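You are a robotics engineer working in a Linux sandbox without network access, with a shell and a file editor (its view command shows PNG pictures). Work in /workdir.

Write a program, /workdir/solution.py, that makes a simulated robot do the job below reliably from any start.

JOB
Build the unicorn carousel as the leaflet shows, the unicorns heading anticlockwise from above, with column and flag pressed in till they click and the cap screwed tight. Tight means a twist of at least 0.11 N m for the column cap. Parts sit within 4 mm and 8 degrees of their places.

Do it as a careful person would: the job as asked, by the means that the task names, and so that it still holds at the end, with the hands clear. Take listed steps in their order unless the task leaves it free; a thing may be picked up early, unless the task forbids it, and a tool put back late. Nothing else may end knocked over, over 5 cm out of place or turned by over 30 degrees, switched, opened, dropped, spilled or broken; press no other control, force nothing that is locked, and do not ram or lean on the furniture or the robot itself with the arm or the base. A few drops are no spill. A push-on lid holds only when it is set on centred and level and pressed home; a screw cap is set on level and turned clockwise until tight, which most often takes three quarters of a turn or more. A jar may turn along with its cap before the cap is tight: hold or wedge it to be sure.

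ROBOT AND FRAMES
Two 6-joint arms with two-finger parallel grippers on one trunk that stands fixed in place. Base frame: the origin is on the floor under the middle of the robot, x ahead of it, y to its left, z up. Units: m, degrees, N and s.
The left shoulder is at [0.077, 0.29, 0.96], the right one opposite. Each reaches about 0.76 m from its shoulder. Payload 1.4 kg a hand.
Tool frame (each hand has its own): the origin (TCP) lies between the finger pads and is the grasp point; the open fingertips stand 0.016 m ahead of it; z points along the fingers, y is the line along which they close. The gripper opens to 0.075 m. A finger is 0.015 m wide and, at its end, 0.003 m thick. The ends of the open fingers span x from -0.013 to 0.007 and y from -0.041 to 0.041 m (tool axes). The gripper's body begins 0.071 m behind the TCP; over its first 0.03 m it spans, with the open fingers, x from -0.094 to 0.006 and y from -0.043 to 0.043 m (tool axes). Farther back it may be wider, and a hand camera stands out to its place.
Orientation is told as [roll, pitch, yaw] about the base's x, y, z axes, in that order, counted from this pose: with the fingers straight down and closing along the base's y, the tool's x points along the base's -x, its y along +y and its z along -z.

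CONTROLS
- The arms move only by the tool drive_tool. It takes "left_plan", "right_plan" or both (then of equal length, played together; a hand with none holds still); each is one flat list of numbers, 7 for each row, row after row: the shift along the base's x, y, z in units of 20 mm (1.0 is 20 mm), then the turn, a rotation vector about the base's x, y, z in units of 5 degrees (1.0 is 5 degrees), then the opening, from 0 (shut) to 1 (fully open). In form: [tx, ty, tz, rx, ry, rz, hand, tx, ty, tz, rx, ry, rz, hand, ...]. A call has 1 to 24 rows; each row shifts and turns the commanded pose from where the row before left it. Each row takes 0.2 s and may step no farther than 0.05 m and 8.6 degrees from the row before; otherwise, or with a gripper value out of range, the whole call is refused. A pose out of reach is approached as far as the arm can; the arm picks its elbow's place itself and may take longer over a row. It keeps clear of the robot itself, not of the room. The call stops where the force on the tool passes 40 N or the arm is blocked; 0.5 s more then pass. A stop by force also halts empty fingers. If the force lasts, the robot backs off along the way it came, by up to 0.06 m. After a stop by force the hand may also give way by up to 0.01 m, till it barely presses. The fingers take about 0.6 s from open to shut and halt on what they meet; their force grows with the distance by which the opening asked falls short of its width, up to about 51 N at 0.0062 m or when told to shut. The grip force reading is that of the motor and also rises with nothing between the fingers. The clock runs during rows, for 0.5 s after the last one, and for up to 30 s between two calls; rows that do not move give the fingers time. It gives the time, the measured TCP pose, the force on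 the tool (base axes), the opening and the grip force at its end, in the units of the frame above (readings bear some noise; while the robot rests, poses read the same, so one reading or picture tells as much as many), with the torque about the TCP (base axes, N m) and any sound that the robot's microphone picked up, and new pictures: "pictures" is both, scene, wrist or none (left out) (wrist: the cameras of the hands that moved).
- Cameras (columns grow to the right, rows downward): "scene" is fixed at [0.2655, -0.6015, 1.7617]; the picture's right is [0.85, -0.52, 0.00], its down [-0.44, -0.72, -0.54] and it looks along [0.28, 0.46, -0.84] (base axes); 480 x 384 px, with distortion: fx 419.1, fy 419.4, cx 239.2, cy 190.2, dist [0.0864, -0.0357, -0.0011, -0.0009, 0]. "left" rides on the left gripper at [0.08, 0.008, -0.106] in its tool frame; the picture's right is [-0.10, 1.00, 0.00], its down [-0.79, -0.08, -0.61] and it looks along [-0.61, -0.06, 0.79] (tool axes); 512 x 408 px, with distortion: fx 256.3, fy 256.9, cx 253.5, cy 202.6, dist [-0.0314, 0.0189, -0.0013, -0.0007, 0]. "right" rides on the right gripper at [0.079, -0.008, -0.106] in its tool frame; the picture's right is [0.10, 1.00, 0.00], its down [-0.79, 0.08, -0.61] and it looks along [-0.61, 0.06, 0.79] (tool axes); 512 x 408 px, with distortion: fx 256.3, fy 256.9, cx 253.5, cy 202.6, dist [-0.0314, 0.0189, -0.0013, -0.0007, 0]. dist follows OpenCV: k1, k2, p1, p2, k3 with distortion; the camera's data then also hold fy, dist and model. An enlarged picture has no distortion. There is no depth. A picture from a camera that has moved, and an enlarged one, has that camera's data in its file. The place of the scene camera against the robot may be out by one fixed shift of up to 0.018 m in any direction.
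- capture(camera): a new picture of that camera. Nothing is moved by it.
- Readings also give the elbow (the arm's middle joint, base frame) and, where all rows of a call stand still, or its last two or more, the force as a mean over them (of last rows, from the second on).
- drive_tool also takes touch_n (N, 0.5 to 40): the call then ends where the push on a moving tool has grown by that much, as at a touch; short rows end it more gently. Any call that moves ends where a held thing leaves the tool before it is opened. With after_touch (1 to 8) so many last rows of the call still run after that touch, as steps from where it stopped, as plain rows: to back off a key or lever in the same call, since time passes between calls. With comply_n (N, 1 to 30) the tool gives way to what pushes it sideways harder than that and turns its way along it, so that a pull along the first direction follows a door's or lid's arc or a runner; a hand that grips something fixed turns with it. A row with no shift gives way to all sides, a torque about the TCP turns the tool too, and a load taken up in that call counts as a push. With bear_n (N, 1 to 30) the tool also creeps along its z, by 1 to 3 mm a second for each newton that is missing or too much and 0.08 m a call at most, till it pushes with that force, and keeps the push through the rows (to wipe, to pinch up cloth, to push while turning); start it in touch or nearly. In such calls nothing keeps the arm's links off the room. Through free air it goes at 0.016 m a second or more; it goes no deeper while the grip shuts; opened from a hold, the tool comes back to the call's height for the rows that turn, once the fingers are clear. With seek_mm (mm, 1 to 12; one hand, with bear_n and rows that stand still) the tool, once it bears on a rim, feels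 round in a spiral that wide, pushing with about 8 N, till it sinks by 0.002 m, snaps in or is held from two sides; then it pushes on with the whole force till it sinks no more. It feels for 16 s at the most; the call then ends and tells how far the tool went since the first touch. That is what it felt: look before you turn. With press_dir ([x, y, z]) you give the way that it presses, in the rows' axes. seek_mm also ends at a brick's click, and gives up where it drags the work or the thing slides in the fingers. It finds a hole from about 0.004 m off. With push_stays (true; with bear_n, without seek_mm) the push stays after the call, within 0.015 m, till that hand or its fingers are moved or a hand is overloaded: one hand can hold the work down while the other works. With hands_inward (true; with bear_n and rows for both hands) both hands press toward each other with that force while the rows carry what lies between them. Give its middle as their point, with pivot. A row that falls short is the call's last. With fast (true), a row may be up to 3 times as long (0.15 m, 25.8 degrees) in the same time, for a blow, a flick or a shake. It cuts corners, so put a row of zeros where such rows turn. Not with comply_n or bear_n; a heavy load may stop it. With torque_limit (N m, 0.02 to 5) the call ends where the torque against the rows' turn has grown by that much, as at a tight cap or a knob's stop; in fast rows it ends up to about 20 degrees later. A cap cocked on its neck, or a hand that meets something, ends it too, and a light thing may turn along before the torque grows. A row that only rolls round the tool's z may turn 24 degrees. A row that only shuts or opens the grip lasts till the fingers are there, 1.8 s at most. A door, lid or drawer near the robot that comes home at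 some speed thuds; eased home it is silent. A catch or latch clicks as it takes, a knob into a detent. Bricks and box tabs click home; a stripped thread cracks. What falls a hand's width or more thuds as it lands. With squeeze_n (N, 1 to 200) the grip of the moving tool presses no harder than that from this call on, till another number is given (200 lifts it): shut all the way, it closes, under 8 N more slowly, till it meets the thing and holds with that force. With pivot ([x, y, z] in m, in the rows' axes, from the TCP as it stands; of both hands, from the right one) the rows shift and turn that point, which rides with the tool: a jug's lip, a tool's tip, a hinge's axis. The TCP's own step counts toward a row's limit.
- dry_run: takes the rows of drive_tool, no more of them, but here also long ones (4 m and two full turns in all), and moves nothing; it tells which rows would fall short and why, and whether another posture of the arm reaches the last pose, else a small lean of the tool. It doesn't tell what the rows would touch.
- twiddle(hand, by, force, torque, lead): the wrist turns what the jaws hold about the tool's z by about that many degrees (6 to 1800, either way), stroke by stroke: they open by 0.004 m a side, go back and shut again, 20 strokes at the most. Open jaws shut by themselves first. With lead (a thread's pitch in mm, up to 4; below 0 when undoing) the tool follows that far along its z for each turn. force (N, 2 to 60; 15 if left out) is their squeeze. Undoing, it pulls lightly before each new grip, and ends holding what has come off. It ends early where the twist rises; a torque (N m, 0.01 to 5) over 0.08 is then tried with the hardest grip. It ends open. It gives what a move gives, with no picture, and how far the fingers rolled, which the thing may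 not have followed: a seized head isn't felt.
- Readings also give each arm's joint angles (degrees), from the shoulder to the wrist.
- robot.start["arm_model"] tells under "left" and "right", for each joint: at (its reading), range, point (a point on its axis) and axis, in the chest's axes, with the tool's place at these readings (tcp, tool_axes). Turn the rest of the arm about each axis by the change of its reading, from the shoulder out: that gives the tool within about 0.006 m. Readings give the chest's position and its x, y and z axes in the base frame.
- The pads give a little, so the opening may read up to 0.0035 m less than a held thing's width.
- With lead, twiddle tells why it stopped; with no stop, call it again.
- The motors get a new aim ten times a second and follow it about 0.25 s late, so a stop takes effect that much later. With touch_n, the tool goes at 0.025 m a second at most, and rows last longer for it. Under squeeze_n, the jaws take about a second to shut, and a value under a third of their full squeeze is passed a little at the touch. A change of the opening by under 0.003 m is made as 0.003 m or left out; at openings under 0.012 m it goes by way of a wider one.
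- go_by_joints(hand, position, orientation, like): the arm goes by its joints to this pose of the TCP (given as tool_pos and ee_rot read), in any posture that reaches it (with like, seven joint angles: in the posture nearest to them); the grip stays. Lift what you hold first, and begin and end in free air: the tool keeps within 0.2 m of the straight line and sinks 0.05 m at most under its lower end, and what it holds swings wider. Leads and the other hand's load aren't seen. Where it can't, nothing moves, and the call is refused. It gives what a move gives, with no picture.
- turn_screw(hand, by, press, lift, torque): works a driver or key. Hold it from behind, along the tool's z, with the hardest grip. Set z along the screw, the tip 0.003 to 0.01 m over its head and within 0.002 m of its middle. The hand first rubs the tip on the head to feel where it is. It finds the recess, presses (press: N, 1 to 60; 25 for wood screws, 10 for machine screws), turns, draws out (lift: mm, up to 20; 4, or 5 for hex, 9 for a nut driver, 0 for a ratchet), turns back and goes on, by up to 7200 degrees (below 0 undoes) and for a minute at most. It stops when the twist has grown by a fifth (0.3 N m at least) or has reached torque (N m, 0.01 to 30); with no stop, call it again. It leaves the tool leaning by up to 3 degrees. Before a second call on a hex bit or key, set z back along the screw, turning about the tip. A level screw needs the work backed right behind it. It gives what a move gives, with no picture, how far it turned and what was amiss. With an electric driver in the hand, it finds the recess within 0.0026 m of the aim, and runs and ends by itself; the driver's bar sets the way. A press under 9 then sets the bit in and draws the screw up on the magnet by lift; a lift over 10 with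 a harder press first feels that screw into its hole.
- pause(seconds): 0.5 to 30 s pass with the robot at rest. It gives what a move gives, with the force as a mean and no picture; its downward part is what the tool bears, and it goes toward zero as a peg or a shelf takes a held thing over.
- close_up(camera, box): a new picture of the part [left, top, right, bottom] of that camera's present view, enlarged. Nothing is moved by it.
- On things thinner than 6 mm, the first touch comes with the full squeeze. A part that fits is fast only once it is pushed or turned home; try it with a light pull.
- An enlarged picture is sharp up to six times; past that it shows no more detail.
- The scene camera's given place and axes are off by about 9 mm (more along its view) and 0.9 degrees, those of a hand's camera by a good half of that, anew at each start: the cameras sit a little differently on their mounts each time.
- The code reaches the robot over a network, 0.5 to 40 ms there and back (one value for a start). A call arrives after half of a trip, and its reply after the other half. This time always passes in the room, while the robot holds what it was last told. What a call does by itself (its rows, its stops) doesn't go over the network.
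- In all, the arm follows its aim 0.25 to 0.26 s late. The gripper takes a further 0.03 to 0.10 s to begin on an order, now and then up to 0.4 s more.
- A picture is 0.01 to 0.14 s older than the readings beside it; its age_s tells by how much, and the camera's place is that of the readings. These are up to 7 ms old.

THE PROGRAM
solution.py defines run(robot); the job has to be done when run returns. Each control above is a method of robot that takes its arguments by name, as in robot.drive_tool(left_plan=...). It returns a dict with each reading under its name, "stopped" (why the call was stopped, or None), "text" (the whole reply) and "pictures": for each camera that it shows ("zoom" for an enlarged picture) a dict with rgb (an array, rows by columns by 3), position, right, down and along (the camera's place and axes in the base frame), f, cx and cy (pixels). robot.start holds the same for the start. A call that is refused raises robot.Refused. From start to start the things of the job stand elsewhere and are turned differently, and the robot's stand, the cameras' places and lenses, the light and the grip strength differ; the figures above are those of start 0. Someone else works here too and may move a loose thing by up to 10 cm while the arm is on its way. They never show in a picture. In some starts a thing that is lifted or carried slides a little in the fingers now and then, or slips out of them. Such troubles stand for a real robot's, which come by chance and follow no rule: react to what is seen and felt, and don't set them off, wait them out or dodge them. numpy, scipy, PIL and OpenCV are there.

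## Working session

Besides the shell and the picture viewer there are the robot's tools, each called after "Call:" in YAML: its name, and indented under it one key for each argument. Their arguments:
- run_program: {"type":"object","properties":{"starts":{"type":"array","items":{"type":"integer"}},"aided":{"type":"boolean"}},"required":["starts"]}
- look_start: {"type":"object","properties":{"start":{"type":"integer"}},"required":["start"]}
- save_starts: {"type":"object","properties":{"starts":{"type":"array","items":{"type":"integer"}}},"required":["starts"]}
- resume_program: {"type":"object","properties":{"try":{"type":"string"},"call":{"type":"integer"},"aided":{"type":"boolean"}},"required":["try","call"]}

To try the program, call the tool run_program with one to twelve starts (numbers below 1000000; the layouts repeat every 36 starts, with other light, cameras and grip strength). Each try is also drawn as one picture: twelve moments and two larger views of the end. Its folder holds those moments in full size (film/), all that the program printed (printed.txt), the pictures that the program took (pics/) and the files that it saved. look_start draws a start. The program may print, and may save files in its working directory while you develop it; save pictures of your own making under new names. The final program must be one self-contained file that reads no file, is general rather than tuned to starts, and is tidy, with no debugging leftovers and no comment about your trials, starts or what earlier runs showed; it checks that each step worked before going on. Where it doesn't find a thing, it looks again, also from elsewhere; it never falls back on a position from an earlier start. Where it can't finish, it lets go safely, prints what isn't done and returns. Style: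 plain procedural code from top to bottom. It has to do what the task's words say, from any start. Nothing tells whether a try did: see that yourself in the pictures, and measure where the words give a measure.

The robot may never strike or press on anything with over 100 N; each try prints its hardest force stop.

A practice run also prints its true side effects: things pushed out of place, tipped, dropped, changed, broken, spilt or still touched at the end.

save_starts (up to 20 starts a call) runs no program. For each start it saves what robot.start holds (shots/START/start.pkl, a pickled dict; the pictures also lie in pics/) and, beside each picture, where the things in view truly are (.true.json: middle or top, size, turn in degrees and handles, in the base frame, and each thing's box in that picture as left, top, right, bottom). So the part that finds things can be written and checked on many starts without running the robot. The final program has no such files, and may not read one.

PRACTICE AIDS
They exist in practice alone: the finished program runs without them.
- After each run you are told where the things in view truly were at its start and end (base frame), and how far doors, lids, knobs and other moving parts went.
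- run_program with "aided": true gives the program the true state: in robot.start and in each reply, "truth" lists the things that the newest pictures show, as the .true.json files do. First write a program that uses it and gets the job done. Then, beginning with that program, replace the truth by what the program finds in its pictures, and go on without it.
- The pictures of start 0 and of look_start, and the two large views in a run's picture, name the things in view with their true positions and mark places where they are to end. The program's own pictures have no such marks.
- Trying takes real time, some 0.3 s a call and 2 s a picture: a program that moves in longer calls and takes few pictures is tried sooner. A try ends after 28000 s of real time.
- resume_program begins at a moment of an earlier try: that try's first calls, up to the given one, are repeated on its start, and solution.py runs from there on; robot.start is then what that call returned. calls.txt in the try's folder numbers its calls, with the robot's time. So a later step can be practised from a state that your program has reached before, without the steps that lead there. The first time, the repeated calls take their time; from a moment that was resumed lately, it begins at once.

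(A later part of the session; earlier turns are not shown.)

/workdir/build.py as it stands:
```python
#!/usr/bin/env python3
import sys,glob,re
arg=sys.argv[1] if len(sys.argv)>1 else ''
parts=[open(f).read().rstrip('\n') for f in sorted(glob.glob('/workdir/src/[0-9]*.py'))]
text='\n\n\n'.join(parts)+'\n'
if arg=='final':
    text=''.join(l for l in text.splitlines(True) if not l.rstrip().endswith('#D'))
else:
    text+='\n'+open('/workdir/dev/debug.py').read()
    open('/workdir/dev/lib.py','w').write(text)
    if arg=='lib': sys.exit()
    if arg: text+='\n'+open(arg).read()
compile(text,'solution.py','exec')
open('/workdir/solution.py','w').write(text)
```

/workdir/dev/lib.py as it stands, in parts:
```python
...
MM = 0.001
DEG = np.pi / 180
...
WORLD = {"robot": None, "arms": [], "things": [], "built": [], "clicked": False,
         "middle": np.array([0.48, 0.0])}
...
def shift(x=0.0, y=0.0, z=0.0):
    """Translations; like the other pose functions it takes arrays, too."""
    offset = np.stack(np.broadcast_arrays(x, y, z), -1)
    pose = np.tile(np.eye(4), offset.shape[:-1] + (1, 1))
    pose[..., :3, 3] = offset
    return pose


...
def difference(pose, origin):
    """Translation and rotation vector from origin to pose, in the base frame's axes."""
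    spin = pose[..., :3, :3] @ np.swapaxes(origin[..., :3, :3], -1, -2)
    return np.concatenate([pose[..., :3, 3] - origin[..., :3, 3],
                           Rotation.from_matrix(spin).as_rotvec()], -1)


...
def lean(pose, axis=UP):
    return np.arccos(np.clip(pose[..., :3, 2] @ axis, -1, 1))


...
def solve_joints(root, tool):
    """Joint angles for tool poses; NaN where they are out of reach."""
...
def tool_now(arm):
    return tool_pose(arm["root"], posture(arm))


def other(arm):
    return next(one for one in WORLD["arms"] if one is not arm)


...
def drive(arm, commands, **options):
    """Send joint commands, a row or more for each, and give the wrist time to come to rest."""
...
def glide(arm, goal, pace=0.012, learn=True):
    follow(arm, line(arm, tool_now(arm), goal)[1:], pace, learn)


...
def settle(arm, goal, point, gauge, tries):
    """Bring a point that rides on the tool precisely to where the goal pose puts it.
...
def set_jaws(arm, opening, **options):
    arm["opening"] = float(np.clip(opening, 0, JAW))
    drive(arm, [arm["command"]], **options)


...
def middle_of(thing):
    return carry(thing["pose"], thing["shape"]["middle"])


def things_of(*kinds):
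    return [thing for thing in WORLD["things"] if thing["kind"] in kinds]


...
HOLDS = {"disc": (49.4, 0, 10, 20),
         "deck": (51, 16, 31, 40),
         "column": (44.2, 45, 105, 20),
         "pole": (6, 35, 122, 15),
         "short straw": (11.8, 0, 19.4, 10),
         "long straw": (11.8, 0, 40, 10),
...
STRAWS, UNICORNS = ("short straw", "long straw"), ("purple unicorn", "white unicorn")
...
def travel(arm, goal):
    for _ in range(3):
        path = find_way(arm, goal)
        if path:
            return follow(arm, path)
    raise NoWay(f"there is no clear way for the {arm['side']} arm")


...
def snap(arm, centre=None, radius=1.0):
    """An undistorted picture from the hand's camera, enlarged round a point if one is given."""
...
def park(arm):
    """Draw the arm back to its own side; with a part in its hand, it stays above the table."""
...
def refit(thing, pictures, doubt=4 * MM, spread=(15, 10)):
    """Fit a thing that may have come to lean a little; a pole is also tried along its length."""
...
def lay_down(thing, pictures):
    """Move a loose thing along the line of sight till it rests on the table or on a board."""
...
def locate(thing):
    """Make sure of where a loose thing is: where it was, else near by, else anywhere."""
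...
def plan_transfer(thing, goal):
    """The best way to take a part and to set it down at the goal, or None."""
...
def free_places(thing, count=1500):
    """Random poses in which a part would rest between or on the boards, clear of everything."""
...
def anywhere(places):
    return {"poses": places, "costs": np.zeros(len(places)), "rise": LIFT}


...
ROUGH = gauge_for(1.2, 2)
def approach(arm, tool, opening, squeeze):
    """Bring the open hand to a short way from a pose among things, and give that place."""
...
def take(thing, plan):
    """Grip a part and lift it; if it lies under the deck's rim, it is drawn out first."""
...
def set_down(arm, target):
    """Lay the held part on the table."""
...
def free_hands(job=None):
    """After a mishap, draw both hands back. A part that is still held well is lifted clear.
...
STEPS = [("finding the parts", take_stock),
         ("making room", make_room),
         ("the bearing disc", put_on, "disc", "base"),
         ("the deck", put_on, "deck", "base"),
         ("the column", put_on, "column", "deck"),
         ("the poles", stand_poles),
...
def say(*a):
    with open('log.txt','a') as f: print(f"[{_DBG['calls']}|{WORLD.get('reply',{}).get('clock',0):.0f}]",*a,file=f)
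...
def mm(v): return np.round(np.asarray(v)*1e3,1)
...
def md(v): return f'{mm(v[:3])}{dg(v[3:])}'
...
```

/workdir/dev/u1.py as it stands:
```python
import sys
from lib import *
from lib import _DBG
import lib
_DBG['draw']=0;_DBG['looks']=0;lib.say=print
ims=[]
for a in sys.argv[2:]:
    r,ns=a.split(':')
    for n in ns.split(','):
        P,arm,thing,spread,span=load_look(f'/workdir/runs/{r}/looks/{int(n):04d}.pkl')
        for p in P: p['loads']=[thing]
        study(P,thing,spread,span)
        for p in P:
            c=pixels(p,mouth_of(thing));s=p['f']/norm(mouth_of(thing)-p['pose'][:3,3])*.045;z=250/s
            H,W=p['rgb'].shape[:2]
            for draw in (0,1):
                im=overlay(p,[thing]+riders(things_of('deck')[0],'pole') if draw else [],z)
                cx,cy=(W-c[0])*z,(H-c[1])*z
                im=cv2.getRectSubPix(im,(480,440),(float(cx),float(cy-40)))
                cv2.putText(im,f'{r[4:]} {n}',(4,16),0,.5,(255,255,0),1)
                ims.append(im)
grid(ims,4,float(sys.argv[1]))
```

```bash
cd /workdir && cat src/75_plans*
```

```text
# ------------------------------------------------------------------------------ planning grasps

LIFT = 0.045


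def is_round(kind):
    return kind != "flag" and "unicorn" not in kind


def grasps(kind, count):
    """Random poses of the hand in a part's frame, and a cost for how little of it the pads hold."""
    _, low, high, _, *sides = HOLDS[kind]
    around = RANDOM.choice(sides[0], count) if sides else RANDOM.uniform(0, 360, count)
    aside, depth = RANDOM.uniform(-3, 8, count), RANDOM.triangular(-13, -13, 6, count)
    poses = (shift(z=RANDOM.uniform(low, high, count) * MM)
             @ hand_pose(around * DEG, RANDOM.uniform(-180, 180, count) * DEG)
             @ shift(aside * MM, 0, depth * MM))
    axis = lattice([0], [0], np.linspace(low, high, 25)) * MM
    x, _, z = np.moveaxis(carry(inv(poses), axis) / MM, -1, 0)
    held = ((x < 6) & (z < 15) & (z > -12) & (x > z - 19) & (x > -16)).mean(1) * (high - low)
    return poses, 3 * np.maximum(1 - held / min(high - low, 16), 0) ** 2 + 9 * (held < 4)


def upward(arm, tools, heights):
    """The postures for each tool pose, raised by each of the heights."""
    return solve_joints(arm["root"], shift(z=np.asarray(heights)) @ tools[:, None])


def awkwardness(joints):
    """A cost for joints near their ends and for a stretched elbow, which is hard to steer."""
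    spare = leeway(joints)
    return np.where(spare > 0, np.exp(-abs(spare) / (6 * DEG))
                    + np.exp((48 * DEG - joints[..., 2]) / (14 * DEG)), np.inf)


def strain(arm, tools, rise):
    """A quick cost for tool poses that are reached from above: joint ranges, slope and table."""
    corners = [(7, 0, 16), (-4, 0, 16), (-92, 0, -60), (-44, 0, -190), (87, 0, -115)]
    heights = carry(tools, np.array(corners) * MM)[..., 2] - TABLE
    good = (heights > np.array([0, 0, 15, 35, 28]) * MM).all(1)
    costs = np.full(len(tools), np.inf)
    costs[good] = awkwardness(upward(arm, tools[good], (0, rise))).max(1)
    return costs + 4 * tools[:, 2, 1] ** 2


def crowding(arm, joints, opening, obstacles):
    """A cost for coming near things; the fingertips may come very near to what things lie on."""
    spheres = arm_balls(arm, joints, opening)
    spheres[..., 2 * len(FINGER):, 3] += 3 * MM
    flat = [thing for thing in obstacles if thing["kind"].endswith("board")]
    others = [thing for thing in obstacles if not thing["kind"].endswith("board")]
    below, beside = gaps(spheres, flat), gaps(spheres, others, 0)
    cost = np.exp(-abs(below) / MM) + 2 * np.exp(-abs(beside) / (2.5 * MM))
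    return np.where((below > 0) & (beside > 0) & (own_gap(arm, joints) > 0.01), cost, np.inf)


def cheapest(costs, count):
    order = np.argsort(costs)[:count]
    return order[np.isfinite(costs[order])]


def way_out(arm, tool, opening, obstacles):
    """The tool pose to which the open hand best draws back from a grasp, or None.

    There the jaws have nothing between them any more.
    """
    share = np.array([0, 0.35, 0.65, 1])[:, None]
    steps = unit(share * UP - (1 - share) * tool[:3, 2])[:, None] * np.arange(11)[:, None] * 0.008
    poses = shift(*np.moveaxis(steps, -1, 0)) @ tool
    joints = solve_joints(arm["root"], poses)
    free, shut = [gaps(arm_balls(arm, np.nan_to_num(joints), width), obstacles)
                  for width in (opening, 0)]
    good = (leeway(joints) > -2 * DEG) & (free > np.minimum(free[:, :1], 2 * MM) - MM)
    clear = np.where(np.cumprod(good, 1), np.minimum(free, shut), -1)
    scores = np.minimum(clear, 0.016) - 0.0002 * abs(np.arange(11) - 5)
    scores += 0.5 * np.minimum(free[:, 1:4], 6 * MM).mean(1, keepdims=True)
    best = np.unravel_index(scores.argmax(), scores.shape)
    return poses[best] if clear[best] > 5 * MM else None


def poor_sight(kind, holds):
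    """A cost for grasps with which the hand's camera hardly sees the part's mouth or its pole,
    or with which the fingertips would meet the pole first."""
    mount, part = WORLD["arms"][0]["mount"], {"shape": SHAPES[kind], "pose": np.eye(4)}
    cameras, mouth = holds @ mount, FITS[kind].mouth * MM * UP
    _, y, z = carry(inv(cameras), mouth).T
    costs = np.clip(np.arctan2(abs(y), z) / (10 * DEG) - 2.6, 0, 2)
    if kind in STRAWS + UNICORNS:
        points = mouth - np.arange(0.01, 0.1, 0.01)[:, None] * UP
        hand = moved_balls(inv(mount), hand_balls(HOLDS[kind][0] * MM)[:IN_VIEW])
        hidden = hidden_by_solids([part], points, cameras[:, :3, 3])
        for column, local in zip(hidden.T, np.swapaxes(carry(inv(cameras), points), 0, 1)):
            column |= hidden_by_balls(hand, local, np.zeros(3))
            column |= (abs(local[:, :2]) > [0.95, 0.75] * local[:, 2:]).any(1)
        x, y, z, r = np.moveaxis(moved_balls(holds @ mount, hand), -1, 0)
        overhang = np.where(np.hypot(x, y) < 0.016, mouth[2] - z + r, 0).max(1)
        costs += 3 * hidden.mean(1) ** 3 + np.clip(overhang / MM, 0, 3)
    return costs


def fitting_grasps(kind, count=3000):
    """Grasps in which the hand meets the part only with its pads."""
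    if "grasps" not in SHAPES[kind]:
        poses, costs = grasps(kind, 4 * count)
        keep = cheapest(costs + RANDOM.uniform(0, 1.5, len(costs)), 2 * count)
        free = gaps(moved_balls(poses[keep], hand_balls((HOLDS[kind][0] + 8) * MM)),
                    [{"shape": SHAPES[kind], "pose": np.eye(4)}], -1)
        good = free > 0.5 * MM
        poses, costs = poses[keep[good]], costs[keep[good]] + np.exp(-free[good] / MM)
        SHAPES[kind]["grasps"] = poses, costs + (poor_sight(kind, poses) if kind in FITS else 0)
    poses, costs = SHAPES[kind]["grasps"]
    if not is_round(kind):
        return poses, costs
    chosen = RANDOM.integers(0, len(poses), 8 * count)
    return turn(Z, RANDOM.uniform(0, 360, len(chosen)) * DEG) @ poses[chosen], costs[chosen]


def ways_to_take(arm, thing):
    """Grasps by which this arm can lift a part: poses in its frame, openings and costs."""
    holds, costs = fitting_grasps(thing["kind"], 12000 if thing["kind"] == "flag" else 3000)
    if is_round(thing["kind"]) and abs(thing["pose"][2, 2]) < 0.5:
        level = bearing(thing["pose"][2, :3]) + RANDOM.choice([-90, 90], len(holds)) * DEG
        holds = turn(Z, RANDOM.normal(level, 4 * DEG) - bearing(holds[:, :3, 1])) @ holds
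    tools = thing["pose"] @ holds
    ground = carry(thing["pose"], thing["shape"]["corners"])[:, 2].min()
    tips = carry(tools, np.array([(7, 0, 16), (-7, 0, 16)]) * MM)[..., 2].min(1)
    tools = shift(z=np.clip(ground + 1.2 * MM - tips, 0, 1.8 * MM)) @ tools
    holds, costs = inv(thing["pose"]) @ tools, costs + strain(arm, tools, LIFT)
    keep = cheapest(costs + RANDOM.uniform(0, 2, len(costs)), 900)
    spare = RANDOM.choice([3 * MM, 5 * MM, 8 * MM, 8 * MM], len(keep))
    openings = np.minimum(HOLDS[thing["kind"]][0] * MM + 2 * spare, JAW)
    costs = costs[keep] + 1.5 * np.exp(-spare / (3 * MM))
    joints = upward(arm, tools[keep], (0, 0.02, LIFT))
    for level in range(3):
        good = np.isfinite(costs)
        crowds = crowding(arm, joints[good, level], openings[good], all_but(thing))
        costs[good] += crowds / (1 + level)
    best = cheapest(costs - RANDOM.exponential(0.5, len(costs)), 500)
    return holds[keep[best]], openings[best], costs[best]


def ways_to_put(arm, kind, holds, costs, goal, obstacles, count=20):
    """Of these grasps and the goal's poses, the pairs that let a part be set down from above.

    Gives the grasp's and the pose's number and the cost; best first.
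    """
    if not len(holds) or not len(goal["poses"]):
        return []
    pairs = np.unique(RANDOM.integers(0, [len(holds), len(goal["poses"])], (20000, 2)), axis=0)
    tools = goal["poses"][pairs[:, 1]] @ holds[pairs[:, 0]]
    costs = costs[pairs[:, 0]] + goal["costs"][pairs[:, 1]] + 2 * strain(arm, tools, goal["rise"])
    keep = np.union1d(*[cheapest(costs - RANDOM.exponential(chance, len(costs)), 400)
                        for chance in (0.3, 1.5)])
    joints = upward(arm, tools[keep], np.linspace(0, goal["rise"], int(goal["rise"] / 0.015) + 2))
    opening, costs = (HOLDS[kind][0] + 6) * MM, costs[keep]
    if goal.get("push"):
        give = give_for(arm, joints[:, 0], np.zeros(3), -goal["push"] * UP)
        costs = costs + norm(give, axis=1) / (10 * DEG) + awkwardness(joints[:, 0] + 0.7 * give)
    crowds = crowding(arm, joints[:, 0], opening, obstacles)
    good = cheapest(costs + crowds, 120)
    costs = costs[good] + np.max([crowds[good]] + [
        crowding(arm, joints[good, level], opening, obstacles)
        for level in range(1, joints.shape[1])], axis=0)
    return [(*pairs[keep[good[i]]], costs[i]) for i in cheapest(costs, count)]


def ways_on(arm, goal):
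    """The same for the part that a hand holds, with the grasp that it has."""
    thing, holds = arm["held"], inv(arm["grip"])[None]
    return ways_to_put(arm, thing["kind"], holds, np.zeros(1), goal, all_but(thing))


def goal_for(job):
    """The poses in which a part may be let go, and from how high it comes."""
    way = FITS[job["kind"]]
    yaws = np.zeros(1) if "unicorn" in job["kind"] else np.arange(0, 360, 3.0)
    place = (job["carrier"]["pose"] @ inv(job["carrier"]["lean"]) @ job["seat"]
             @ shift(z=(way.released - way.seated) * MM))
    return {"poses": place @ turn(Z, yaws * DEG), "costs": 0 * yaws,
            "push": 20 * (job["kind"] in CLICKING), "rise": (way.clear - way.released + 14) * MM}


def plan_transfer(thing, goal):
    """The best way to take a part and to set it down at the goal, or None."""
    plans, poses = [], [thing["pose"]]
    if thing["kind"] in REVERSIBLE and lean(thing["pose"]) > 45 * DEG:
        poses.append(thing["pose"] @ shift(z=thing["shape"]["height"]) @ turn(X, np.pi))
    for arm, thing["pose"] in itertools.product(WORLD["arms"], poses):
        holds, openings, costs = ways_to_take(arm, thing)
        for i, j, cost in ways_to_put(arm, thing["kind"], holds, costs, goal, all_but(thing)):
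            if way_out(arm, thing["pose"] @ holds[i], openings[i], WORLD["things"]) is not None:
                plans.append({"arm": arm, "source": thing["pose"], "hold": holds[i], "cost": cost,
                              "opening": openings[i], "target": goal["poses"][j]})
                break
    plan = min(plans, key=lambda plan: plan["cost"], default=None)
    thing["pose"] = plan["source"] if plan else poses[0]
    if plan: say("plan", thing["kind"], plan["arm"]["side"], f"{plan['cost']:.1f}")  #D
    return plan


def free_places(thing, count=1500):
    """Random poses in which a part would rest between or on the boards, clear of everything."""
    shape = thing["shape"]
    boards = np.array([board["pose"][:2, 3] for board in things_of("pole board", "unicorn board")])
    low, high = (boards[:, 0].mean() - 0.14, boards[:, 1].min() - 0.1), boards.max(0) + 0.1
    rests = [rest for rest in shape["rests"] if rest < 100]
    spin = RANDOM.uniform(0, 360, count) * is_round(thing["kind"])
    poses = (shift(*RANDOM.uniform(low, high, (count, 2)).T) @ turn(Z, RANDOM.uniform(0, 7, count))
             @ turn(X, RANDOM.choice(rests, count) * DEG) @ turn(Z, spin * DEG)
             @ shift(*-shape["middle"]))
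    corners = carry(poses, shape["corners"])
    ground = ground_under(corners + 0.012 * unit(corners - corners.mean(1, keepdims=True)))
    poses[:, 2, 3] += ground.max(1) - corners[..., 2].min(1) + MM
    good = (np.ptp(ground, axis=1) == 0) & (corners[..., 0].min(1) > low[0] - 0.02)
    raised = moved_balls(shift(z=0.012) @ poses, shape["balls"])
    flat = [one for one in all_but(thing) if one["kind"].endswith("board")]
    good &= gaps(raised, flat) > 0.008
    return poses[good & (gaps(raised, all_but(thing, *flat), 0) > 0.025)]


def anywhere(places):
    return {"poses": places, "costs": np.zeros(len(places)), "rise": LIFT}


def stopover(thing, goal):
    """As a goal, the places on the table from which a part could best be taken to its goal."""
    places = free_places(thing)
    totals = np.full(len(places), 6.0)
    holds, costs = fitting_grasps(thing["kind"])
    for arm in WORLD["arms"]:
        for i, _, cost in ways_to_put(arm, thing["kind"], holds, costs, goal, all_but(thing), 120):
            totals = np.minimum(totals, cost + strain(arm, places @ holds[i], LIFT))
    return {"poses": places, "costs": totals, "rise": LIFT}


def pushes(thing, count=6000):
    """Random ways of the fingertips that push a part to a freer or nearer place, with costs."""
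    shape, turns = thing["shape"], turn(Z, RANDOM.uniform(0, 7, count))
    back, aside = RANDOM.uniform(0, shape["radius"] + 0.02, count), RANDOM.normal(0, 0.2, count)
    starts = middle_of(thing) + (turns @ shift(-back, aside * shape["radius"]))[:, :3, 3]
    ways, lengths = turns[:, :3, 0], RANDOM.uniform(0.025, 0.07, (count, 1))
    tips = np.linspace(starts, starts + ways * lengths, 5, axis=1)
    tips[..., 2] = ground_under(tips).max(1, keepdims=True) + MM
    idle = gaps(np.insert(starts, 3, 0, axis=1)[:, None], [thing], 0).clip(0)[:, None]
    ends = shift(*(ways * (lengths - idle)).T) @ thing["pose"]
    corners = carry(ends, shape["corners"])
    spheres = moved_balls(shift(z=2 * MM) @ ends, shape["balls"])
    middles = corners.mean(1, keepdims=True)
    ground = ground_under(corners + 0.015 * unit(corners - middles))
    reach = norm(middles[..., :2] - [arm["root"][:2, 3] for arm in WORLD["arms"]], axis=-1).min(1)
    loose = [one for one in all_but(thing) if not one["kind"].endswith("board")]
    costs = (3 * (np.ptp(ground, axis=1) > 0) + 5 * np.exp(-gaps(spheres, loose, 0) / 0.015)
             + 8 * abs(reach - 0.4) + 80 * np.maximum(reach - 0.6, 0) + 3 * abs(aside))
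    costs[(gaps(spheres, all_but(thing), 0) < -MM) | (lengths - idle < 0.015)[:, 0]] = np.inf
    return tips, costs


def plan_shove(thing, count=20000):
    """An arm and the tool poses between which its shut fingers push or rake a part.

    Where they cannot get down behind it, they lean on it; how far they then sink is given, too.
    """
    tips, worth = pushes(thing)
    good, best = cheapest(worth + RANDOM.uniform(0, 3, len(worth)), 200), (np.inf, None)
    rises, fingers = np.arange(0, 48, 3) * MM, hand_balls(0.0)[:2 * len(FINGER)]
    for arm in WORLD["arms"] if len(good) else ():
        heading, tilt, roll = RANDOM.uniform((-60, 0, -112), (60, 68, 112), (count, 3)).T * DEG
        hands = (hand_pose(bearing(middle_of(thing) - arm["root"][:3, 3]) + heading, tilt)
                 @ turn(Z, roll) @ shift(-2 * MM, 0, -14 * MM))
        hands[:, 2, 3] -= (carry(hands, fingers[:, :3])[..., 2] - fingers[:, 3]).min(1)
        chosen = RANDOM.choice(good, count)
        tools = shift(*np.moveaxis(tips[chosen], -1, 0)) @ hands[:, None]
        costs = worth[chosen] + 0.5 * strain(arm, shift(z=6 * MM) @ tools[:, 0], LIFT)
        keep = cheapest(costs + RANDOM.uniform(0, 4, count), 400)
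        if not len(keep):
            continue
        over = sum(gaps(moved_balls(shift(z=rise) @ tools[keep], fingers), [thing], 0) < MM
                   for rise in rises) * 3 * MM
        sink = np.minimum(over[:, 0], 9 * MM)
        tools = shift(z=over[:, :1] - sink[:, None] * [0, 1, 1, 1, 1]) @ tools[keep]
        joints = solve_joints(arm["root"], tools)
        costs = (worth[chosen[keep]] + awkwardness(joints).max(1) + 100 * over[:, 0]
                 + 5 * np.exp((over[:, 0] - over.max(1)) / (5 * MM)))
        costs[over.max(1) == 0] = np.inf
        for k in range(5):
            keep = np.isfinite(costs)
            costs[keep] += 0.4 * crowding(arm, joints[keep, k], 0.0, all_but(*[thing][:k]))
        for i in cheapest(costs, 10):
            if costs[i] < best[0] and all(way_out(arm, tool, 0.0, all_but(thing)) is not None
                                          for tool in tools[i, ::4]):
                best = (costs[i], arm, tools[i, 0], tools[i, 4], sink[i])
                _DBG["shove"] = (mm(over[i]), dg(joints[i, 0]))  #D
    if best[1] is None:
        raise Trouble(f"the {thing['kind']} cannot be taken or pushed")
    say("shove", best[1]["side"], f"{best[0]:.1f}", mm(carry(best[2], 14 * MM * UP) - middle_of(thing)), mm(best[3] - best[2])[:3, 3], best[2][:3, 2], *_DBG["shove"])  #D
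    return best[1:]
```

```bash
cd /workdir && cat > dev/test.py <<'EOF'
def _w(tag,arm): say(tag,'W',mm(arm['width']),WORLD['reply'][arm['side']+'_gripper_force'])
def _inhand(arm):
    thing=arm['held'];p=snap(arm,middle_of(thing),0.06);was=thing['pose']
    s=refit(thing,[p],2*MM,(2,3));say('  inhand',f'{s:.2f}',md(difference(thing['pose'],was)));arm['grip']=inv(tool_now(arm))@thing['pose']
def holds_well(arm): return 5*MM<arm['width']<14*MM
_sj=set_jaws
def grip2(thing,plan):
    arm, before = plan["arm"], thing["pose"]
    park(other(arm))
    ready = approach(arm, before @ plan["hold"], plan["opening"], HOLDS[thing["kind"]][3])
    picture = snap(arm, middle_of(thing), thing["shape"]["radius"] + 0.02)
    share = refit(thing, [picture], 5 * MM, (2.5, 3))
    lay_down(thing, [picture])
    tool = thing["pose"] @ plan["hold"]
    change = difference(tool, before @ plan["hold"])
    ready = shift(*change[:3]) @ ready
    glide(arm, ready);glide(arm, tool)
    settle(arm, tool, np.zeros(3), ROUGH, 2)
    set_jaws(arm, 0);_w('shut',arm)
    drive(arm,[arm['command']]);_w('again',arm)
    arm.update(held=thing, grip=inv(plan["hold"]), taken=(thing["pose"], plan["hold"]))
    return arm
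grip=grip2
def _exp():
    U=things_of(*UNICORNS)
    for thing,sq in zip(U,(1,2,1,3)):
      for rep in range(2):
        k=thing['kind'];HOLDS[k]=(11.7,14,32,sq,(0,180))
        say('=====',k,'squeeze',sq,'rep',rep)
        try:
            places=free_places(thing,4000);places=places[lean(places)<DEG]
            plan=plan_transfer(thing,anywhere(places))
            if not plan: say('no plan');break
            arm=plan['arm'];take(thing,plan);_w('lifted',arm);_inhand(arm)
            tool=plan['target']@inv(arm['grip'])
            travel(arm,solve_joints(arm['root'],shift(z=0.12)@tool));_w('travelled',arm);_inhand(arm)
            if rep:
                set_jaws(arm,0,squeeze_n=10);drive(arm,[arm['command']]);_w('to 10',arm)
                set_jaws(arm,0,squeeze_n=sq);drive(arm,[arm['command']]);_w('back',arm);drive(arm,[arm['command']]);_w('back',arm);_inhand(arm)
            set_down(arm,plan['target']);locate(thing)
        except Trouble as t:
            say('MISHAP',t);free_hands()
STEPS[1:]=[('exp',_exp)]
EOF
./build.py dev/test.py
```

```text
(no output)
```

Call:
run_program:
  starts: [11,18]

```text
start 11: the program ran to its end; ended at 805 s after 346 calls; force stops 0; side effects: none; picture: runs/070_start11/film.png
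truly, at the start (base frame, m): carousel base middle [0.408, 0.065, 0.763], turned -105.0 degrees; bearing disc middle [0.536, -0.108, 0.752], turned -8.0 degrees; carousel deck middle [0.526, -0.37, 0.764], turned 115.0 degrees; carousel pole middle [0.377, -0.177, 0.811], turned -90.0 degrees; long straw middle [0.51, -0.034, 0.76], turned 149.0 degrees; foam unicorn middle [0.363, 0.432, 0.779], turned -180.0 degrees; carousel pole middle [0.377, -0.227, 0.811], turned -90.0 degrees; short straw middle [0.251, -0.051, 0.749], turned 99.0 degrees; foam unicorn middle [0.363, 0.382, 0.779], turned -180.0 degrees; carousel pole middle [0.377, -0.277, 0.811], turned -90.0 degrees; long straw middle [0.338, -0.086, 0.76], turned -161.0 degrees; foam unicorn middle [0.363, 0.332, 0.779], turned -180.0 degrees; carousel pole middle [0.377, -0.327, 0.811], turned -90.0 degrees; short straw middle [0.385, -0.405, 0.749], turned 79.0 degrees; foam unicorn middle [0.364, 0.282, 0.779], turned -180.0 degrees; striped canopy middle [0.565, 0.391, 0.777], turned 158.0 degrees
truly, at the end (base frame, m): carousel base middle [0.408, 0.065, 0.763], turned -105.0 degrees; bearing disc middle [0.536, -0.108, 0.752], turned -8.0 degrees; carousel deck middle [0.526, -0.37, 0.764], turned 115.0 degrees; carousel pole middle [0.377, -0.177, 0.811], turned -90.0 degrees; long straw middle [0.51, -0.034, 0.76], turned 149.0 degrees; foam unicorn middle [0.314, -0.011, 0.77], turned 125.0 degrees; carousel pole middle [0.377, -0.227, 0.811], turned -90.0 degrees; short straw middle [0.251, -0.051, 0.749], turned 99.0 degrees; foam unicorn middle [0.393, 0.336, 0.779], turned -126.0 degrees; carousel pole middle [0.377, -0.277, 0.811], turned -90.0 degrees; long straw middle [0.338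, -0.086, 0.76], turned -161.0 degrees; foam unicorn middle [0.459, 0.233, 0.779], turned -173.0 degrees; carousel pole middle [0.377, -0.327, 0.811], turned -90.0 degrees; short straw middle [0.385, -0.405, 0.749], turned 79.0 degrees; foam unicorn middle [0.445, 0.166, 0.77], turned -176.0 degrees; striped canopy middle [0.563, 0.391, 0.777], turned 159.0 degrees
The carousel is built.

start 18: the program ran to its end; ended at 850 s after 359 calls; force stops 0; side effects: none; picture: runs/070_start18/film.png
truly, at the start (base frame, m): carousel base middle [0.359, -0.103, 0.763], turned -87.0 degrees; bearing disc middle [0.234, -0.237, 0.745], turned 13.0 degrees; carousel deck middle [0.459, -0.549, 0.763], turned 78.0 degrees; carousel pole middle [0.327, -0.327, 0.811], turned -90.0 degrees; long straw middle [0.254, -0.513, 0.769], turned 34.0 degrees; foam unicorn middle [0.286, 0.291, 0.779], turned 180.0 degrees; carousel pole middle [0.327, -0.377, 0.811], turned -90.0 degrees; short straw middle [0.204, -0.108, 0.749], turned 19.0 degrees; foam unicorn middle [0.286, 0.241, 0.779], turned 180.0 degrees; carousel pole middle [0.327, -0.427, 0.811], turned -90.0 degrees; long straw middle [0.227, -0.469, 0.745], turned -92.0 degrees; foam unicorn middle [0.286, 0.191, 0.779], turned 180.0 degrees; carousel pole middle [0.327, -0.477, 0.811], turned -90.0 degrees; short straw middle [0.413, -0.198, 0.749], turned -96.0 degrees; foam unicorn middle [0.285, 0.141, 0.779], turned 180.0 degrees; striped canopy middle [0.452, 0.316, 0.776], turned -21.0 degrees
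truly, at the end (base frame, m): carousel base middle [0.359, -0.103, 0.763], turned -87.0 degrees; bearing disc middle [0.234, -0.237, 0.745], turned 13.0 degrees; carousel deck middle [0.459, -0.549, 0.763], turned 78.0 degrees; carousel pole middle [0.327, -0.327, 0.811], turned -90.0 degrees; long straw middle [0.254, -0.513, 0.769], turned 34.0 degrees; foam unicorn middle [0.304, 0.111, 0.779], turned 85.0 degrees; carousel pole middle [0.327, -0.377, 0.811], turned -90.0 degrees; short straw middle [0.204, -0.108, 0.749], turned 19.0 degrees; foam unicorn middle [0.445, 0.009, 0.77], turned 6.0 degrees; carousel pole middle [0.327, -0.427, 0.811], turned -90.0 degrees; long straw middle [0.227, -0.469, 0.745], turned -92.0 degrees; foam unicorn middle [0.361, 0.191, 0.779], turned 28.0 degrees; carousel pole middle [0.327, -0.477, 0.811], turned -90.0 degrees; short straw middle [0.413, -0.198, 0.749], turned -96.0 degrees; foam unicorn middle [0.426, 0.129, 0.779], turned -167.0 degrees; striped canopy middle [0.453, 0.316, 0.776], turned -21.0 degrees
The carousel is built.
```

```bash
cd /workdir; for s in 11 18; do grep -E "=====| W |inhand|MISHAP|no plan" runs/070_start$s/log.txt | sed -E 's/^\[[0-9|]+\] //' | awk '/=====/{printf "\n"} {printf "%s | ", $0}' | cut -c1-420; done
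```

```text
===== purple unicorn squeeze 1 rep 0 | shut W 11.4 3.1 | again W 11.4 2.5 | lifted W 11.4 2.2 |   inhand 0.57 [ 2.5  0.  -1.5][-0.7   1.03  0.99] | travelled W 11.4 3.0 |   inhand 0.60 [ 0.7  0.1 -0.7][-0.02  0.37 -0.04] | 
===== purple unicorn squeeze 1 rep 1 | shut W 10.6 2.0 | again W 10.6 2.6 | lifted W 10.6 2.2 |   inhand 0.60 [ 1.7 -0.4 -1.2][-0.65  0.59  0.86] | travelled W 10.6 2.2 |   inhand 0.60 [ 0.9  0.1 -0.7][0.21 0.63 0.07] | to 10 W 8.0 13.2 | back W 6.5 48.8 | back W 6.5 48.9 |   inhand 0.57 [-1.6 -1.9  0.1][ 0.01 -0.5  -0.68] | 
===== white unicorn squeeze 2 rep 0 | shut W 11.8 6.8 | again W 11.8 6.4 | lifted W 11.8 6.3 |   inhand 0.64 [ 1.2 -0.  -2.3][-0.62  1.07  0.41] | travelled W 11.8 5.8 |   inhand 0.65 [ 0.8  0.7 -1.3][0.27 0.67 1.59] | 
===== white unicorn squeeze 2 rep 1 | shut W 10.3 2.8 | again W 10.3 2.9 | lifted W 10.3 2.8 |   inhand 0.56 [ 1.3 -0.5 -0.7][0.39 0.62 0.27] | travelled W 10.3 3.2 |   inhand 0.60 [ 1.4 -0.1 -0.1][ 0.21 -0.71 -0.55] | to 10 W 6.5 39.1 | back W 6.5 38.7 | back W 6.5 38.7 |   inhand 0.56 [-1.2 -1.3  0.6][-0.55 -0.65  0.61] | 
===== purple unicorn squeeze 1 rep 0 | shut W 11.8 1.6 | again W 11.8 1.8 | lifted W 11.8 1.9 |   inhand 0.63 [ 1.2  0.3 -2.6][-0.36  2.21  1.01] | travelled W 11.8 2.1 |   inhand 0.73 [ 0.8  0.3 -1.5][-0.39  1.61  0.14] | 
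===== purple unicorn squeeze 1 rep 1 | shut W 9.5 4.6 | again W 9.5 4.3 | lifted W 9.5 5.0 |   inhand 0.51 [ 1.3 -0.6  0.8][ 0.73 -2.55  0.51] | travelled W 9.5 4.6 |   inhand 0.55 [0.4 0.3 0.5][ 1.1 -1.1  0.2] | to 10 W 8.4 10.9 | back W 9.1 6.1 | back W 9.1 5.5 |   inhand 0.52 [0.3 0.  0.1][-0.1  -0.47 -0.23] | 
===== white unicorn squeeze 3 rep 0 | shut W 9.9 4.1 | again W 9.9 5.0 | lifted W 11.8 7.1 |   inhand 0.67 [ 6.1  0.3 -1.5][-0.   -7.15  0.87] | travelled W 11.8 6.9 |   inhand 0.66 [ 0.7 -2.2  0.2][-1.32 -0.02  0.47] | 
===== white unicorn squeeze 3 rep 1 | shut W 10.3 3.0 | again W 10.3 3.7 | lifted W 10.3 3.4 |   inhand 0.51 [-0.6 -0.3 -0.6][-1.15  0.24  0.9 ] | travelled W 10.3 2.9 |   inhand 0.54 [-1.5  2.  -0.1][ 1.49  0.37 -0.15] | to 10 W 9.1 5.8 | back W 9.1 5.9 | back W 9.1 6.3 |   inhand 0.57 [-1.   0.6 -0. ][ 0.14  0.38 -0.1 ] | 

===== purple unicorn squeeze 1 rep 0 | shut W 11.2 1.3 | again W 11.2 1.2 | lifted W 11.5 2.4 |   inhand 0.72 [ 0.1 -0.2  0.2][-0.86 -0.07  0.11] | travelled W 11.2 1.4 |   inhand 0.73 [ 0.  -0.4 -0.8][-0.53 -0.04  0.04] | 
===== purple unicorn squeeze 1 rep 1 | shut W 9.5 5.2 | again W 9.5 5.1 | lifted W 9.5 4.4 |   inhand 0.51 [-0.9  0.6  0.6][-1.56 -0.03  0.09] | travelled W 9.5 5.1 |   inhand 0.55 [-1.6 -0.6 -0.1][-0.61  2.33 -0.05] | to 10 W 6.3 41.5 | back W 6.3 41.3 | back W 6.3 41.5 |   inhand 0.50 [-1.6 -1.3  1.3][ 0.22 -1.69  0.13] | 
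===== white unicorn squeeze 2 rep 0 | shut W 11.9 6.0 | again W 11.9 4.8 | lifted W 11.9 6.0 |   inhand 0.73 [ 0.9 -0.   1. ][-0.63  0.11 -0.4 ] | travelled W 11.9 5.4 |   inhand 0.70 [ 0.4 -0.1  0.2][-0.34 -0.6   0.24] | 
===== white unicorn squeeze 2 rep 1 | shut W 10.1 2.9 | again W 10.1 2.5 | lifted W 10.1 3.0 |   inhand 0.58 [-1.6 -0.9 -0.4][ 0.4   0.85 -0.16] | travelled W 10.1 2.3 |   inhand 0.54 [ 0.4 -0.7 -0. ][-0.4  -0.37 -2.5 ] | to 10 W 8.4 10.1 | back W 9.1 5.4 | back W 9.1 5.2 |   inhand 0.60 [-0.4  0.1 -0.3][0.67 0.85 2.37] | 
===== purple unicorn squeeze 1 rep 0 | shut W 11.9 5.7 | again W 11.9 5.3 | lifted W 11.9 5.4 |   inhand 0.80 [ 0.5  0.1 -0.1][-0.43  0.22 -0.37] | travelled W 11.9 4.9 |   inhand 0.85 [ 0.1 -0.3 -0.4][-0.18 -0.07  0.06] | 
===== purple unicorn squeeze 1 rep 1 | shut W 11.2 2.4 | again W 11.5 2.9 | lifted W 11.5 2.1 |   inhand 0.72 [-0.6  2.7 -1.3][0.8  0.58 0.6 ] | travelled W 11.2 2.1 |   inhand 0.74 [ 1.2  0.2 -1.3][ 0.44 -0.47 -0.25] | to 10 W 7.0 28.2 | back W 7.0 28.7 | back W 7.0 28.9 |   inhand 0.59 [ 0.7  1.4 -0.9][1.17 0.63 0.4 ] | 
===== white unicorn squeeze 3 rep 0 | shut W 10.1 2.8 | again W 10.1 2.8 | lifted W 10.1 3.2 |   inhand 0.62 [ 1.3 -0.6 -2. ][-0.87  0.3   0.25] | travelled W 10.1 2.5 |   inhand 0.59 [ 0.1 -0.3  1.2][-0.12 -0.43  0.  ] | 
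===== white unicorn squeeze 3 rep 1 | shut W 10.5 2.2 | again W 10.5 2.2 | lifted W 10.5 2.8 |   inhand 0.45 [-0.3 -1.2 -0.7][-1.49 -0.3   0.12] | travelled W 10.9 2.1 |   inhand 0.55 [-0.6 -2.2 -2.4][-0.13  0.52 -1.31] | to 10 W 8.0 13.1 | back W 6.3 45.2 | back W 6.3 44.5 |   inhand 0.55 [-0.8 -1.3 -2.4][ 0.95 -2.64  2.01] | 
```

```bash
cd /workdir && ./lg 069_start15 'axle|poles|spin found|settled' 170 583 682 | head -70; ./py u1.py 1 069_start15:599,602 | tail -1
```

```text
[583|1177] gap -0.3
[583|1177] take white unicorn left share 0.68 colours 0.88 [1.1 1.5 1.1][-0.62  0.02  0.27]
[588|1189]   width 11.9 10.8 [-0.2  0.2 -0.6][ 0.32 -0.69 -0.11]
[591|1199] watch seen 0.92 1.00 across 0.88 [-150.7 -221.8  166.7]
[591|1199] left [-20.96  22.3   87.2   69.72  -0.52 -20.04]
[593|1199] look white unicorn [0.76 0.68] [149 117] [-0.   0.1 -0.1][-0.7   0.71 -0.93]
[593|1199] aim 0 [  1.1  -1.9 -22.4][ 0.33 -1.46  0.34]
[598|1206] look white unicorn [0.75 0.7 ] [144 100] [-0.   0.1 -0.1][ 0.2   0.13 -0.13]
[598|1206] aim 1 [-3.2 -2.8  0.2][-0.45 -0.09 -1.64]
[602|1212] look white unicorn [0.76 0.66] [143 100] [ 0.1  0.5 -0.3][ 0.65  0.05 -0.35]
[602|1212] aim 2 [0.7 0.6 0.2][-1.21 -0.61 -1.35]
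[603|1215] plunge -2.1 [ 0.    0.81  0.   -0.05 -0.   -0.01] [-2.3   1.3   1.9   0.    0.   -0.04]
[605|1215] look white unicorn [0.69 0.64] [143  91] [ 0.2 -0.1  0.1][-0.14 -0.17  0.17]
[605|1215] in hand 0.64 -> 0.64 [0. 0. 0.][0. 0. 0.]
[605|1215] engage [ 1.83  2.66 -1.42] aimed [-0.4 -0.8] landed [-0.7 -3.2]
[608|1218] look white unicorn [0.71 0.73] [143 107] [-0.2  0.1 -0.1][ 0.24  0.25 -0.15]
[608|1218] aim 0 [ 0.  -2.3 -2.8][-1.75 -1.69 -1.54]
[612|1224] look white unicorn [0.72 0.69] [144  98] [ 0.2 -0.4  0.4][-0.47 -0.02  0.28]
[612|1224] aim 1 [ 0.8  1.3 -1.1][ 0.18 -0.25 -0.71]
[615|1227] look white unicorn [0.71 0.66] [143 101] [-0.1  0.4  0.1][ 0.59 -0.05 -0.28]
[615|1227] in hand 0.66 -> 0.66 [0. 0. 0.][0. 0. 0.]
[615|1227] aim 2 [-0.6 -1.4 -1.1][-1.14  0.04 -0.92]
[619|1234] look white unicorn [0.69 0.7 ] [144  98] [ 0.2 -0.5  0.5][-0.54 -0.04  0.22]
[619|1234] aim 3 [ 1.   1.7 -0.8][-0.12 -0.27 -0.62]
[625|1244] look white unicorn [0.81 0.76] [144 101] [-0.1 -0.2  0.2][-0.43  0.    0.22]
[625|1244] aim 4 [-1.  -1.7 -1.3][ 0.26 -0.26 -0.61]
[629|1250] look white unicorn [0.78 0.72] [144  97] [-0.   0.   0.1][-0.06 -0.09  0.02]
[629|1250] aim 5 [ 0.2  1.  -0.6][ 0.33 -0.26 -0.24]
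[630|1253] plunge -2.8 [-0.09  1.09  0.   -0.02  0.    0.  ] [-3.1   1.5   1.8  -0.02  0.   -0.03]
[632|1253] look white unicorn [0.79 0.67] [144  89] [-0.  -0.1 -0. ][-0.09 -0.03 -0.09]
[632|1253] engage [ 1.68  3.22 -1.46] aimed [0.4 0.1] landed [-0.3 -3.7]
[635|1256] look white unicorn [0.74 0.69] [144  98] [-0.1  0.  -0.2][-0.01  0.19  0.04]
[635|1256] aim 0 [ 1.   1.1 -3.7][-0.08 -1.3  -0.04]
[638|1259] look white unicorn [0.76 0.75] [144  96] [-0.   0.   0.2][-0.02 -0.05  0.04]
[638|1259] aim 1 [-0.2 -0.7  0.5][ 0.2  -0.8   1.43]
[639|1262] plunge -4.1 [ 0.    0.82  0.32 -0.5   0.    0.05] [-2.1   1.4   3.1  -0.01  0.01  0.04]
[641|1262] look white unicorn [0.75 0.75] [144  85] [ 0.2  0.1 -0.3][ 0.26 -0.13 -0.16]
[641|1262] engage [ 2.96  5.21 -1.96] aimed [0.6 2.4] landed [-0.6 -6.1]
[644|1265] look white unicorn [0.79 0.67] [144  99] [-0.1 -0.1  0.2][-0.19  0.27  0.17]
[644|1265] aim 0 [ 0.1 -0.8 -2.5][-0.02 -1.52  1.55]
[647|1269] look white unicorn [0.77 0.67] [144  96] [ 0.   0.  -0.1][ 0.11 -0.22 -0.07]
[647|1269] aim 1 [-0.2  0.9 -0.9][ 0.27 -0.09  0.69]
[648|1272] plunge -3.3 [ 0.    0.95  0.34 -0.32 -0.   -0.21] [-0.6   1.3   3.2   0.02  0.05 -0.06]
[650|1272] look white unicorn [0.74 0.75] [144  88] [ 0.1 -0.  -0. ][-0.08 -0.07  0.02]
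[650|1272] engage [ 3.05  5.73 -1.77] aimed [1.1 1.1] landed [-0.5 -6.5]
[653|1275] look white unicorn [0.77 0.77] [144  99] [-0.2  0.   0.1][ 0.05  0.39 -0.07]
[653|1275] aim 0 [ 0.9  0.8 -2.7][-0.02 -1.32  0.81]
[656|1278] look white unicorn [0.74 0.73] [144  95] [ 0.   0.2 -0.1][ 0.19 -0.25 -0.02]
[656|1278] aim 1 [0.8 1.3 0.2][ 0.03 -0.14  1.84]
[660|1283] look white unicorn [0.69 0.72] [144  98] [-0.  -0.3  0.3][-0.4   0.05  0.19]
[660|1283] aim 2 [-0.7 -0.4 -0.2][ 0.5  -0.15 -0.49]
[661|1286] plunge -2.4 [ 0.    0.91  0.   -0.01 -0.    0.  ] [-3.3   1.4   1.7   0.02 -0.02 -0.05]
[663|1286] look white unicorn [0.69 0.71] [144  90] [0.1 0.1 0. ][ 0.07 -0.1   0.  ]
[663|1286] engage [-1.69 -1.29 -0.92] aimed [1.2 2.5] landed [1.1 1.8]
[664|1290] plunge -2.7 [ 0.    0.32 -0.02 -0.01 -0.    0.  ] [-3.8   1.7   1.3   0.   -0.04 -0.06]
[666|1290] look white unicorn [0.57 0.76] [144  86] [ 0.1  0.2 -0.3][ 0.33 -0.09 -0.21]
[666|1290] engage [ 1.33  3.28 -1.77] aimed [1.2 2.5] landed [ 0.1 -3.7]
[669|1292] look white unicorn [0.79 0.67] [143 102] [ 0.   0.6 -0.1][ 0.75  0.01 -0.33]
[669|1292] aim 0 [-0.5 -1.9 -1.9][-0.99 -1.27  0.17]
[676|1304] look white unicorn [0.69 0.71] [144 100] [-0.  -0.5  0.1][-0.61  0.03  0.31]
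[676|1304] aim 1 [ 0.1 -0.1 -0.9][ 0.54 -0.39 -0.16]
[677|1308] plunge -2.9 [ 0.    1.21  0.    0.57 -0.    0.  ] [-2.6   2.    0.7  -0.01 -0.04 -0.01]
[679|1308] look white unicorn [0.76 0.7 ] [144  88] [ 0.2 -0.2  0. ][-0.22 -0.26  0.04]
[679|1308] engage [ 3.98  5.23 -1.61] aimed [0.5 2. ] landed [-1.5 -6.5]
[682|1310] look white unicorn [0.75 0.73] [147 111] [-0.5 -0.2 -0.1][-0.28  0.54  0.25]
[682|1310] MISHAP the white unicorn does not go onTraceback (most recent call last):
  File "/workdir/dev/u1.py", line 10, in <module>
    P,arm,thing,spread,span=load_look(f'/workdir/runs/{r}/looks/{int(n):04d}.pkl')
                            ~~~~~~~~~^^^^^^^^^^^^^^^^^^^^^^^^^^^^^^^^^^^^^^^^^^^^^
  File "/workdir/dev/lib.py", line 3374, in load_look
    P,arm,thing,spread,span=load_world(path)['args']
                            ~~~~~~~~~~^^^^^^
  File "/workdir/dev/lib.py", line 3356, in load_world
    D=load(path);WORLD.update(D['extra']);WORLD['arms']=D['arms'];WORLD['things']=D['things']
  File "/workdir/dev/lib.py", line 3322, in load
    def load(path): return _pk.load(open(path,'rb'))
                                    ~~~~^^^^^^^^^^^
FileNotFoundError: [Errno 2] No such file or directory: '/workdir/runs/069_start15/looks/0599.pkl'
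```

```bash
cd /workdir && ./py u1.py 1 069_start15:638,641
```

```text
  axle 0.71 0.80 [415 344] base [ 0.2 -0.1  0.5][ 0.   -0.01  0.  ] cam [-0.6 -0.6 -0.4][ 0.16 -0.15 -0.  ] deck [-0.24 -0.16]
look white unicorn [0.75 0.73] [144  96] [-0.1 -0.   0.2][-0.1  -0.03  0.09]
  poles 0.68[-3.3  2.4] 0.88[-0.1  0.1] 0.90[-0.2 -0.1] 0.83[0.1 0.1]
  axle 0.70 0.74 [391 343] base [0.  0.  1.4][-0.23  0.02  0.  ] cam [ 0.6 -0.1  1. ][ 0.05  0.24 -0.11] deck [-2.67  3.48]
look white unicorn [0.75 0.74] [144  85] [ 0.2  0.1 -0.2][ 0.15 -0.13 -0.1 ]
  poles 0.76[-3.6  0.4] 0.89[-2.7  0.2] 0.91[-0.3 -2.8] 0.72[0.6 3.4]
```

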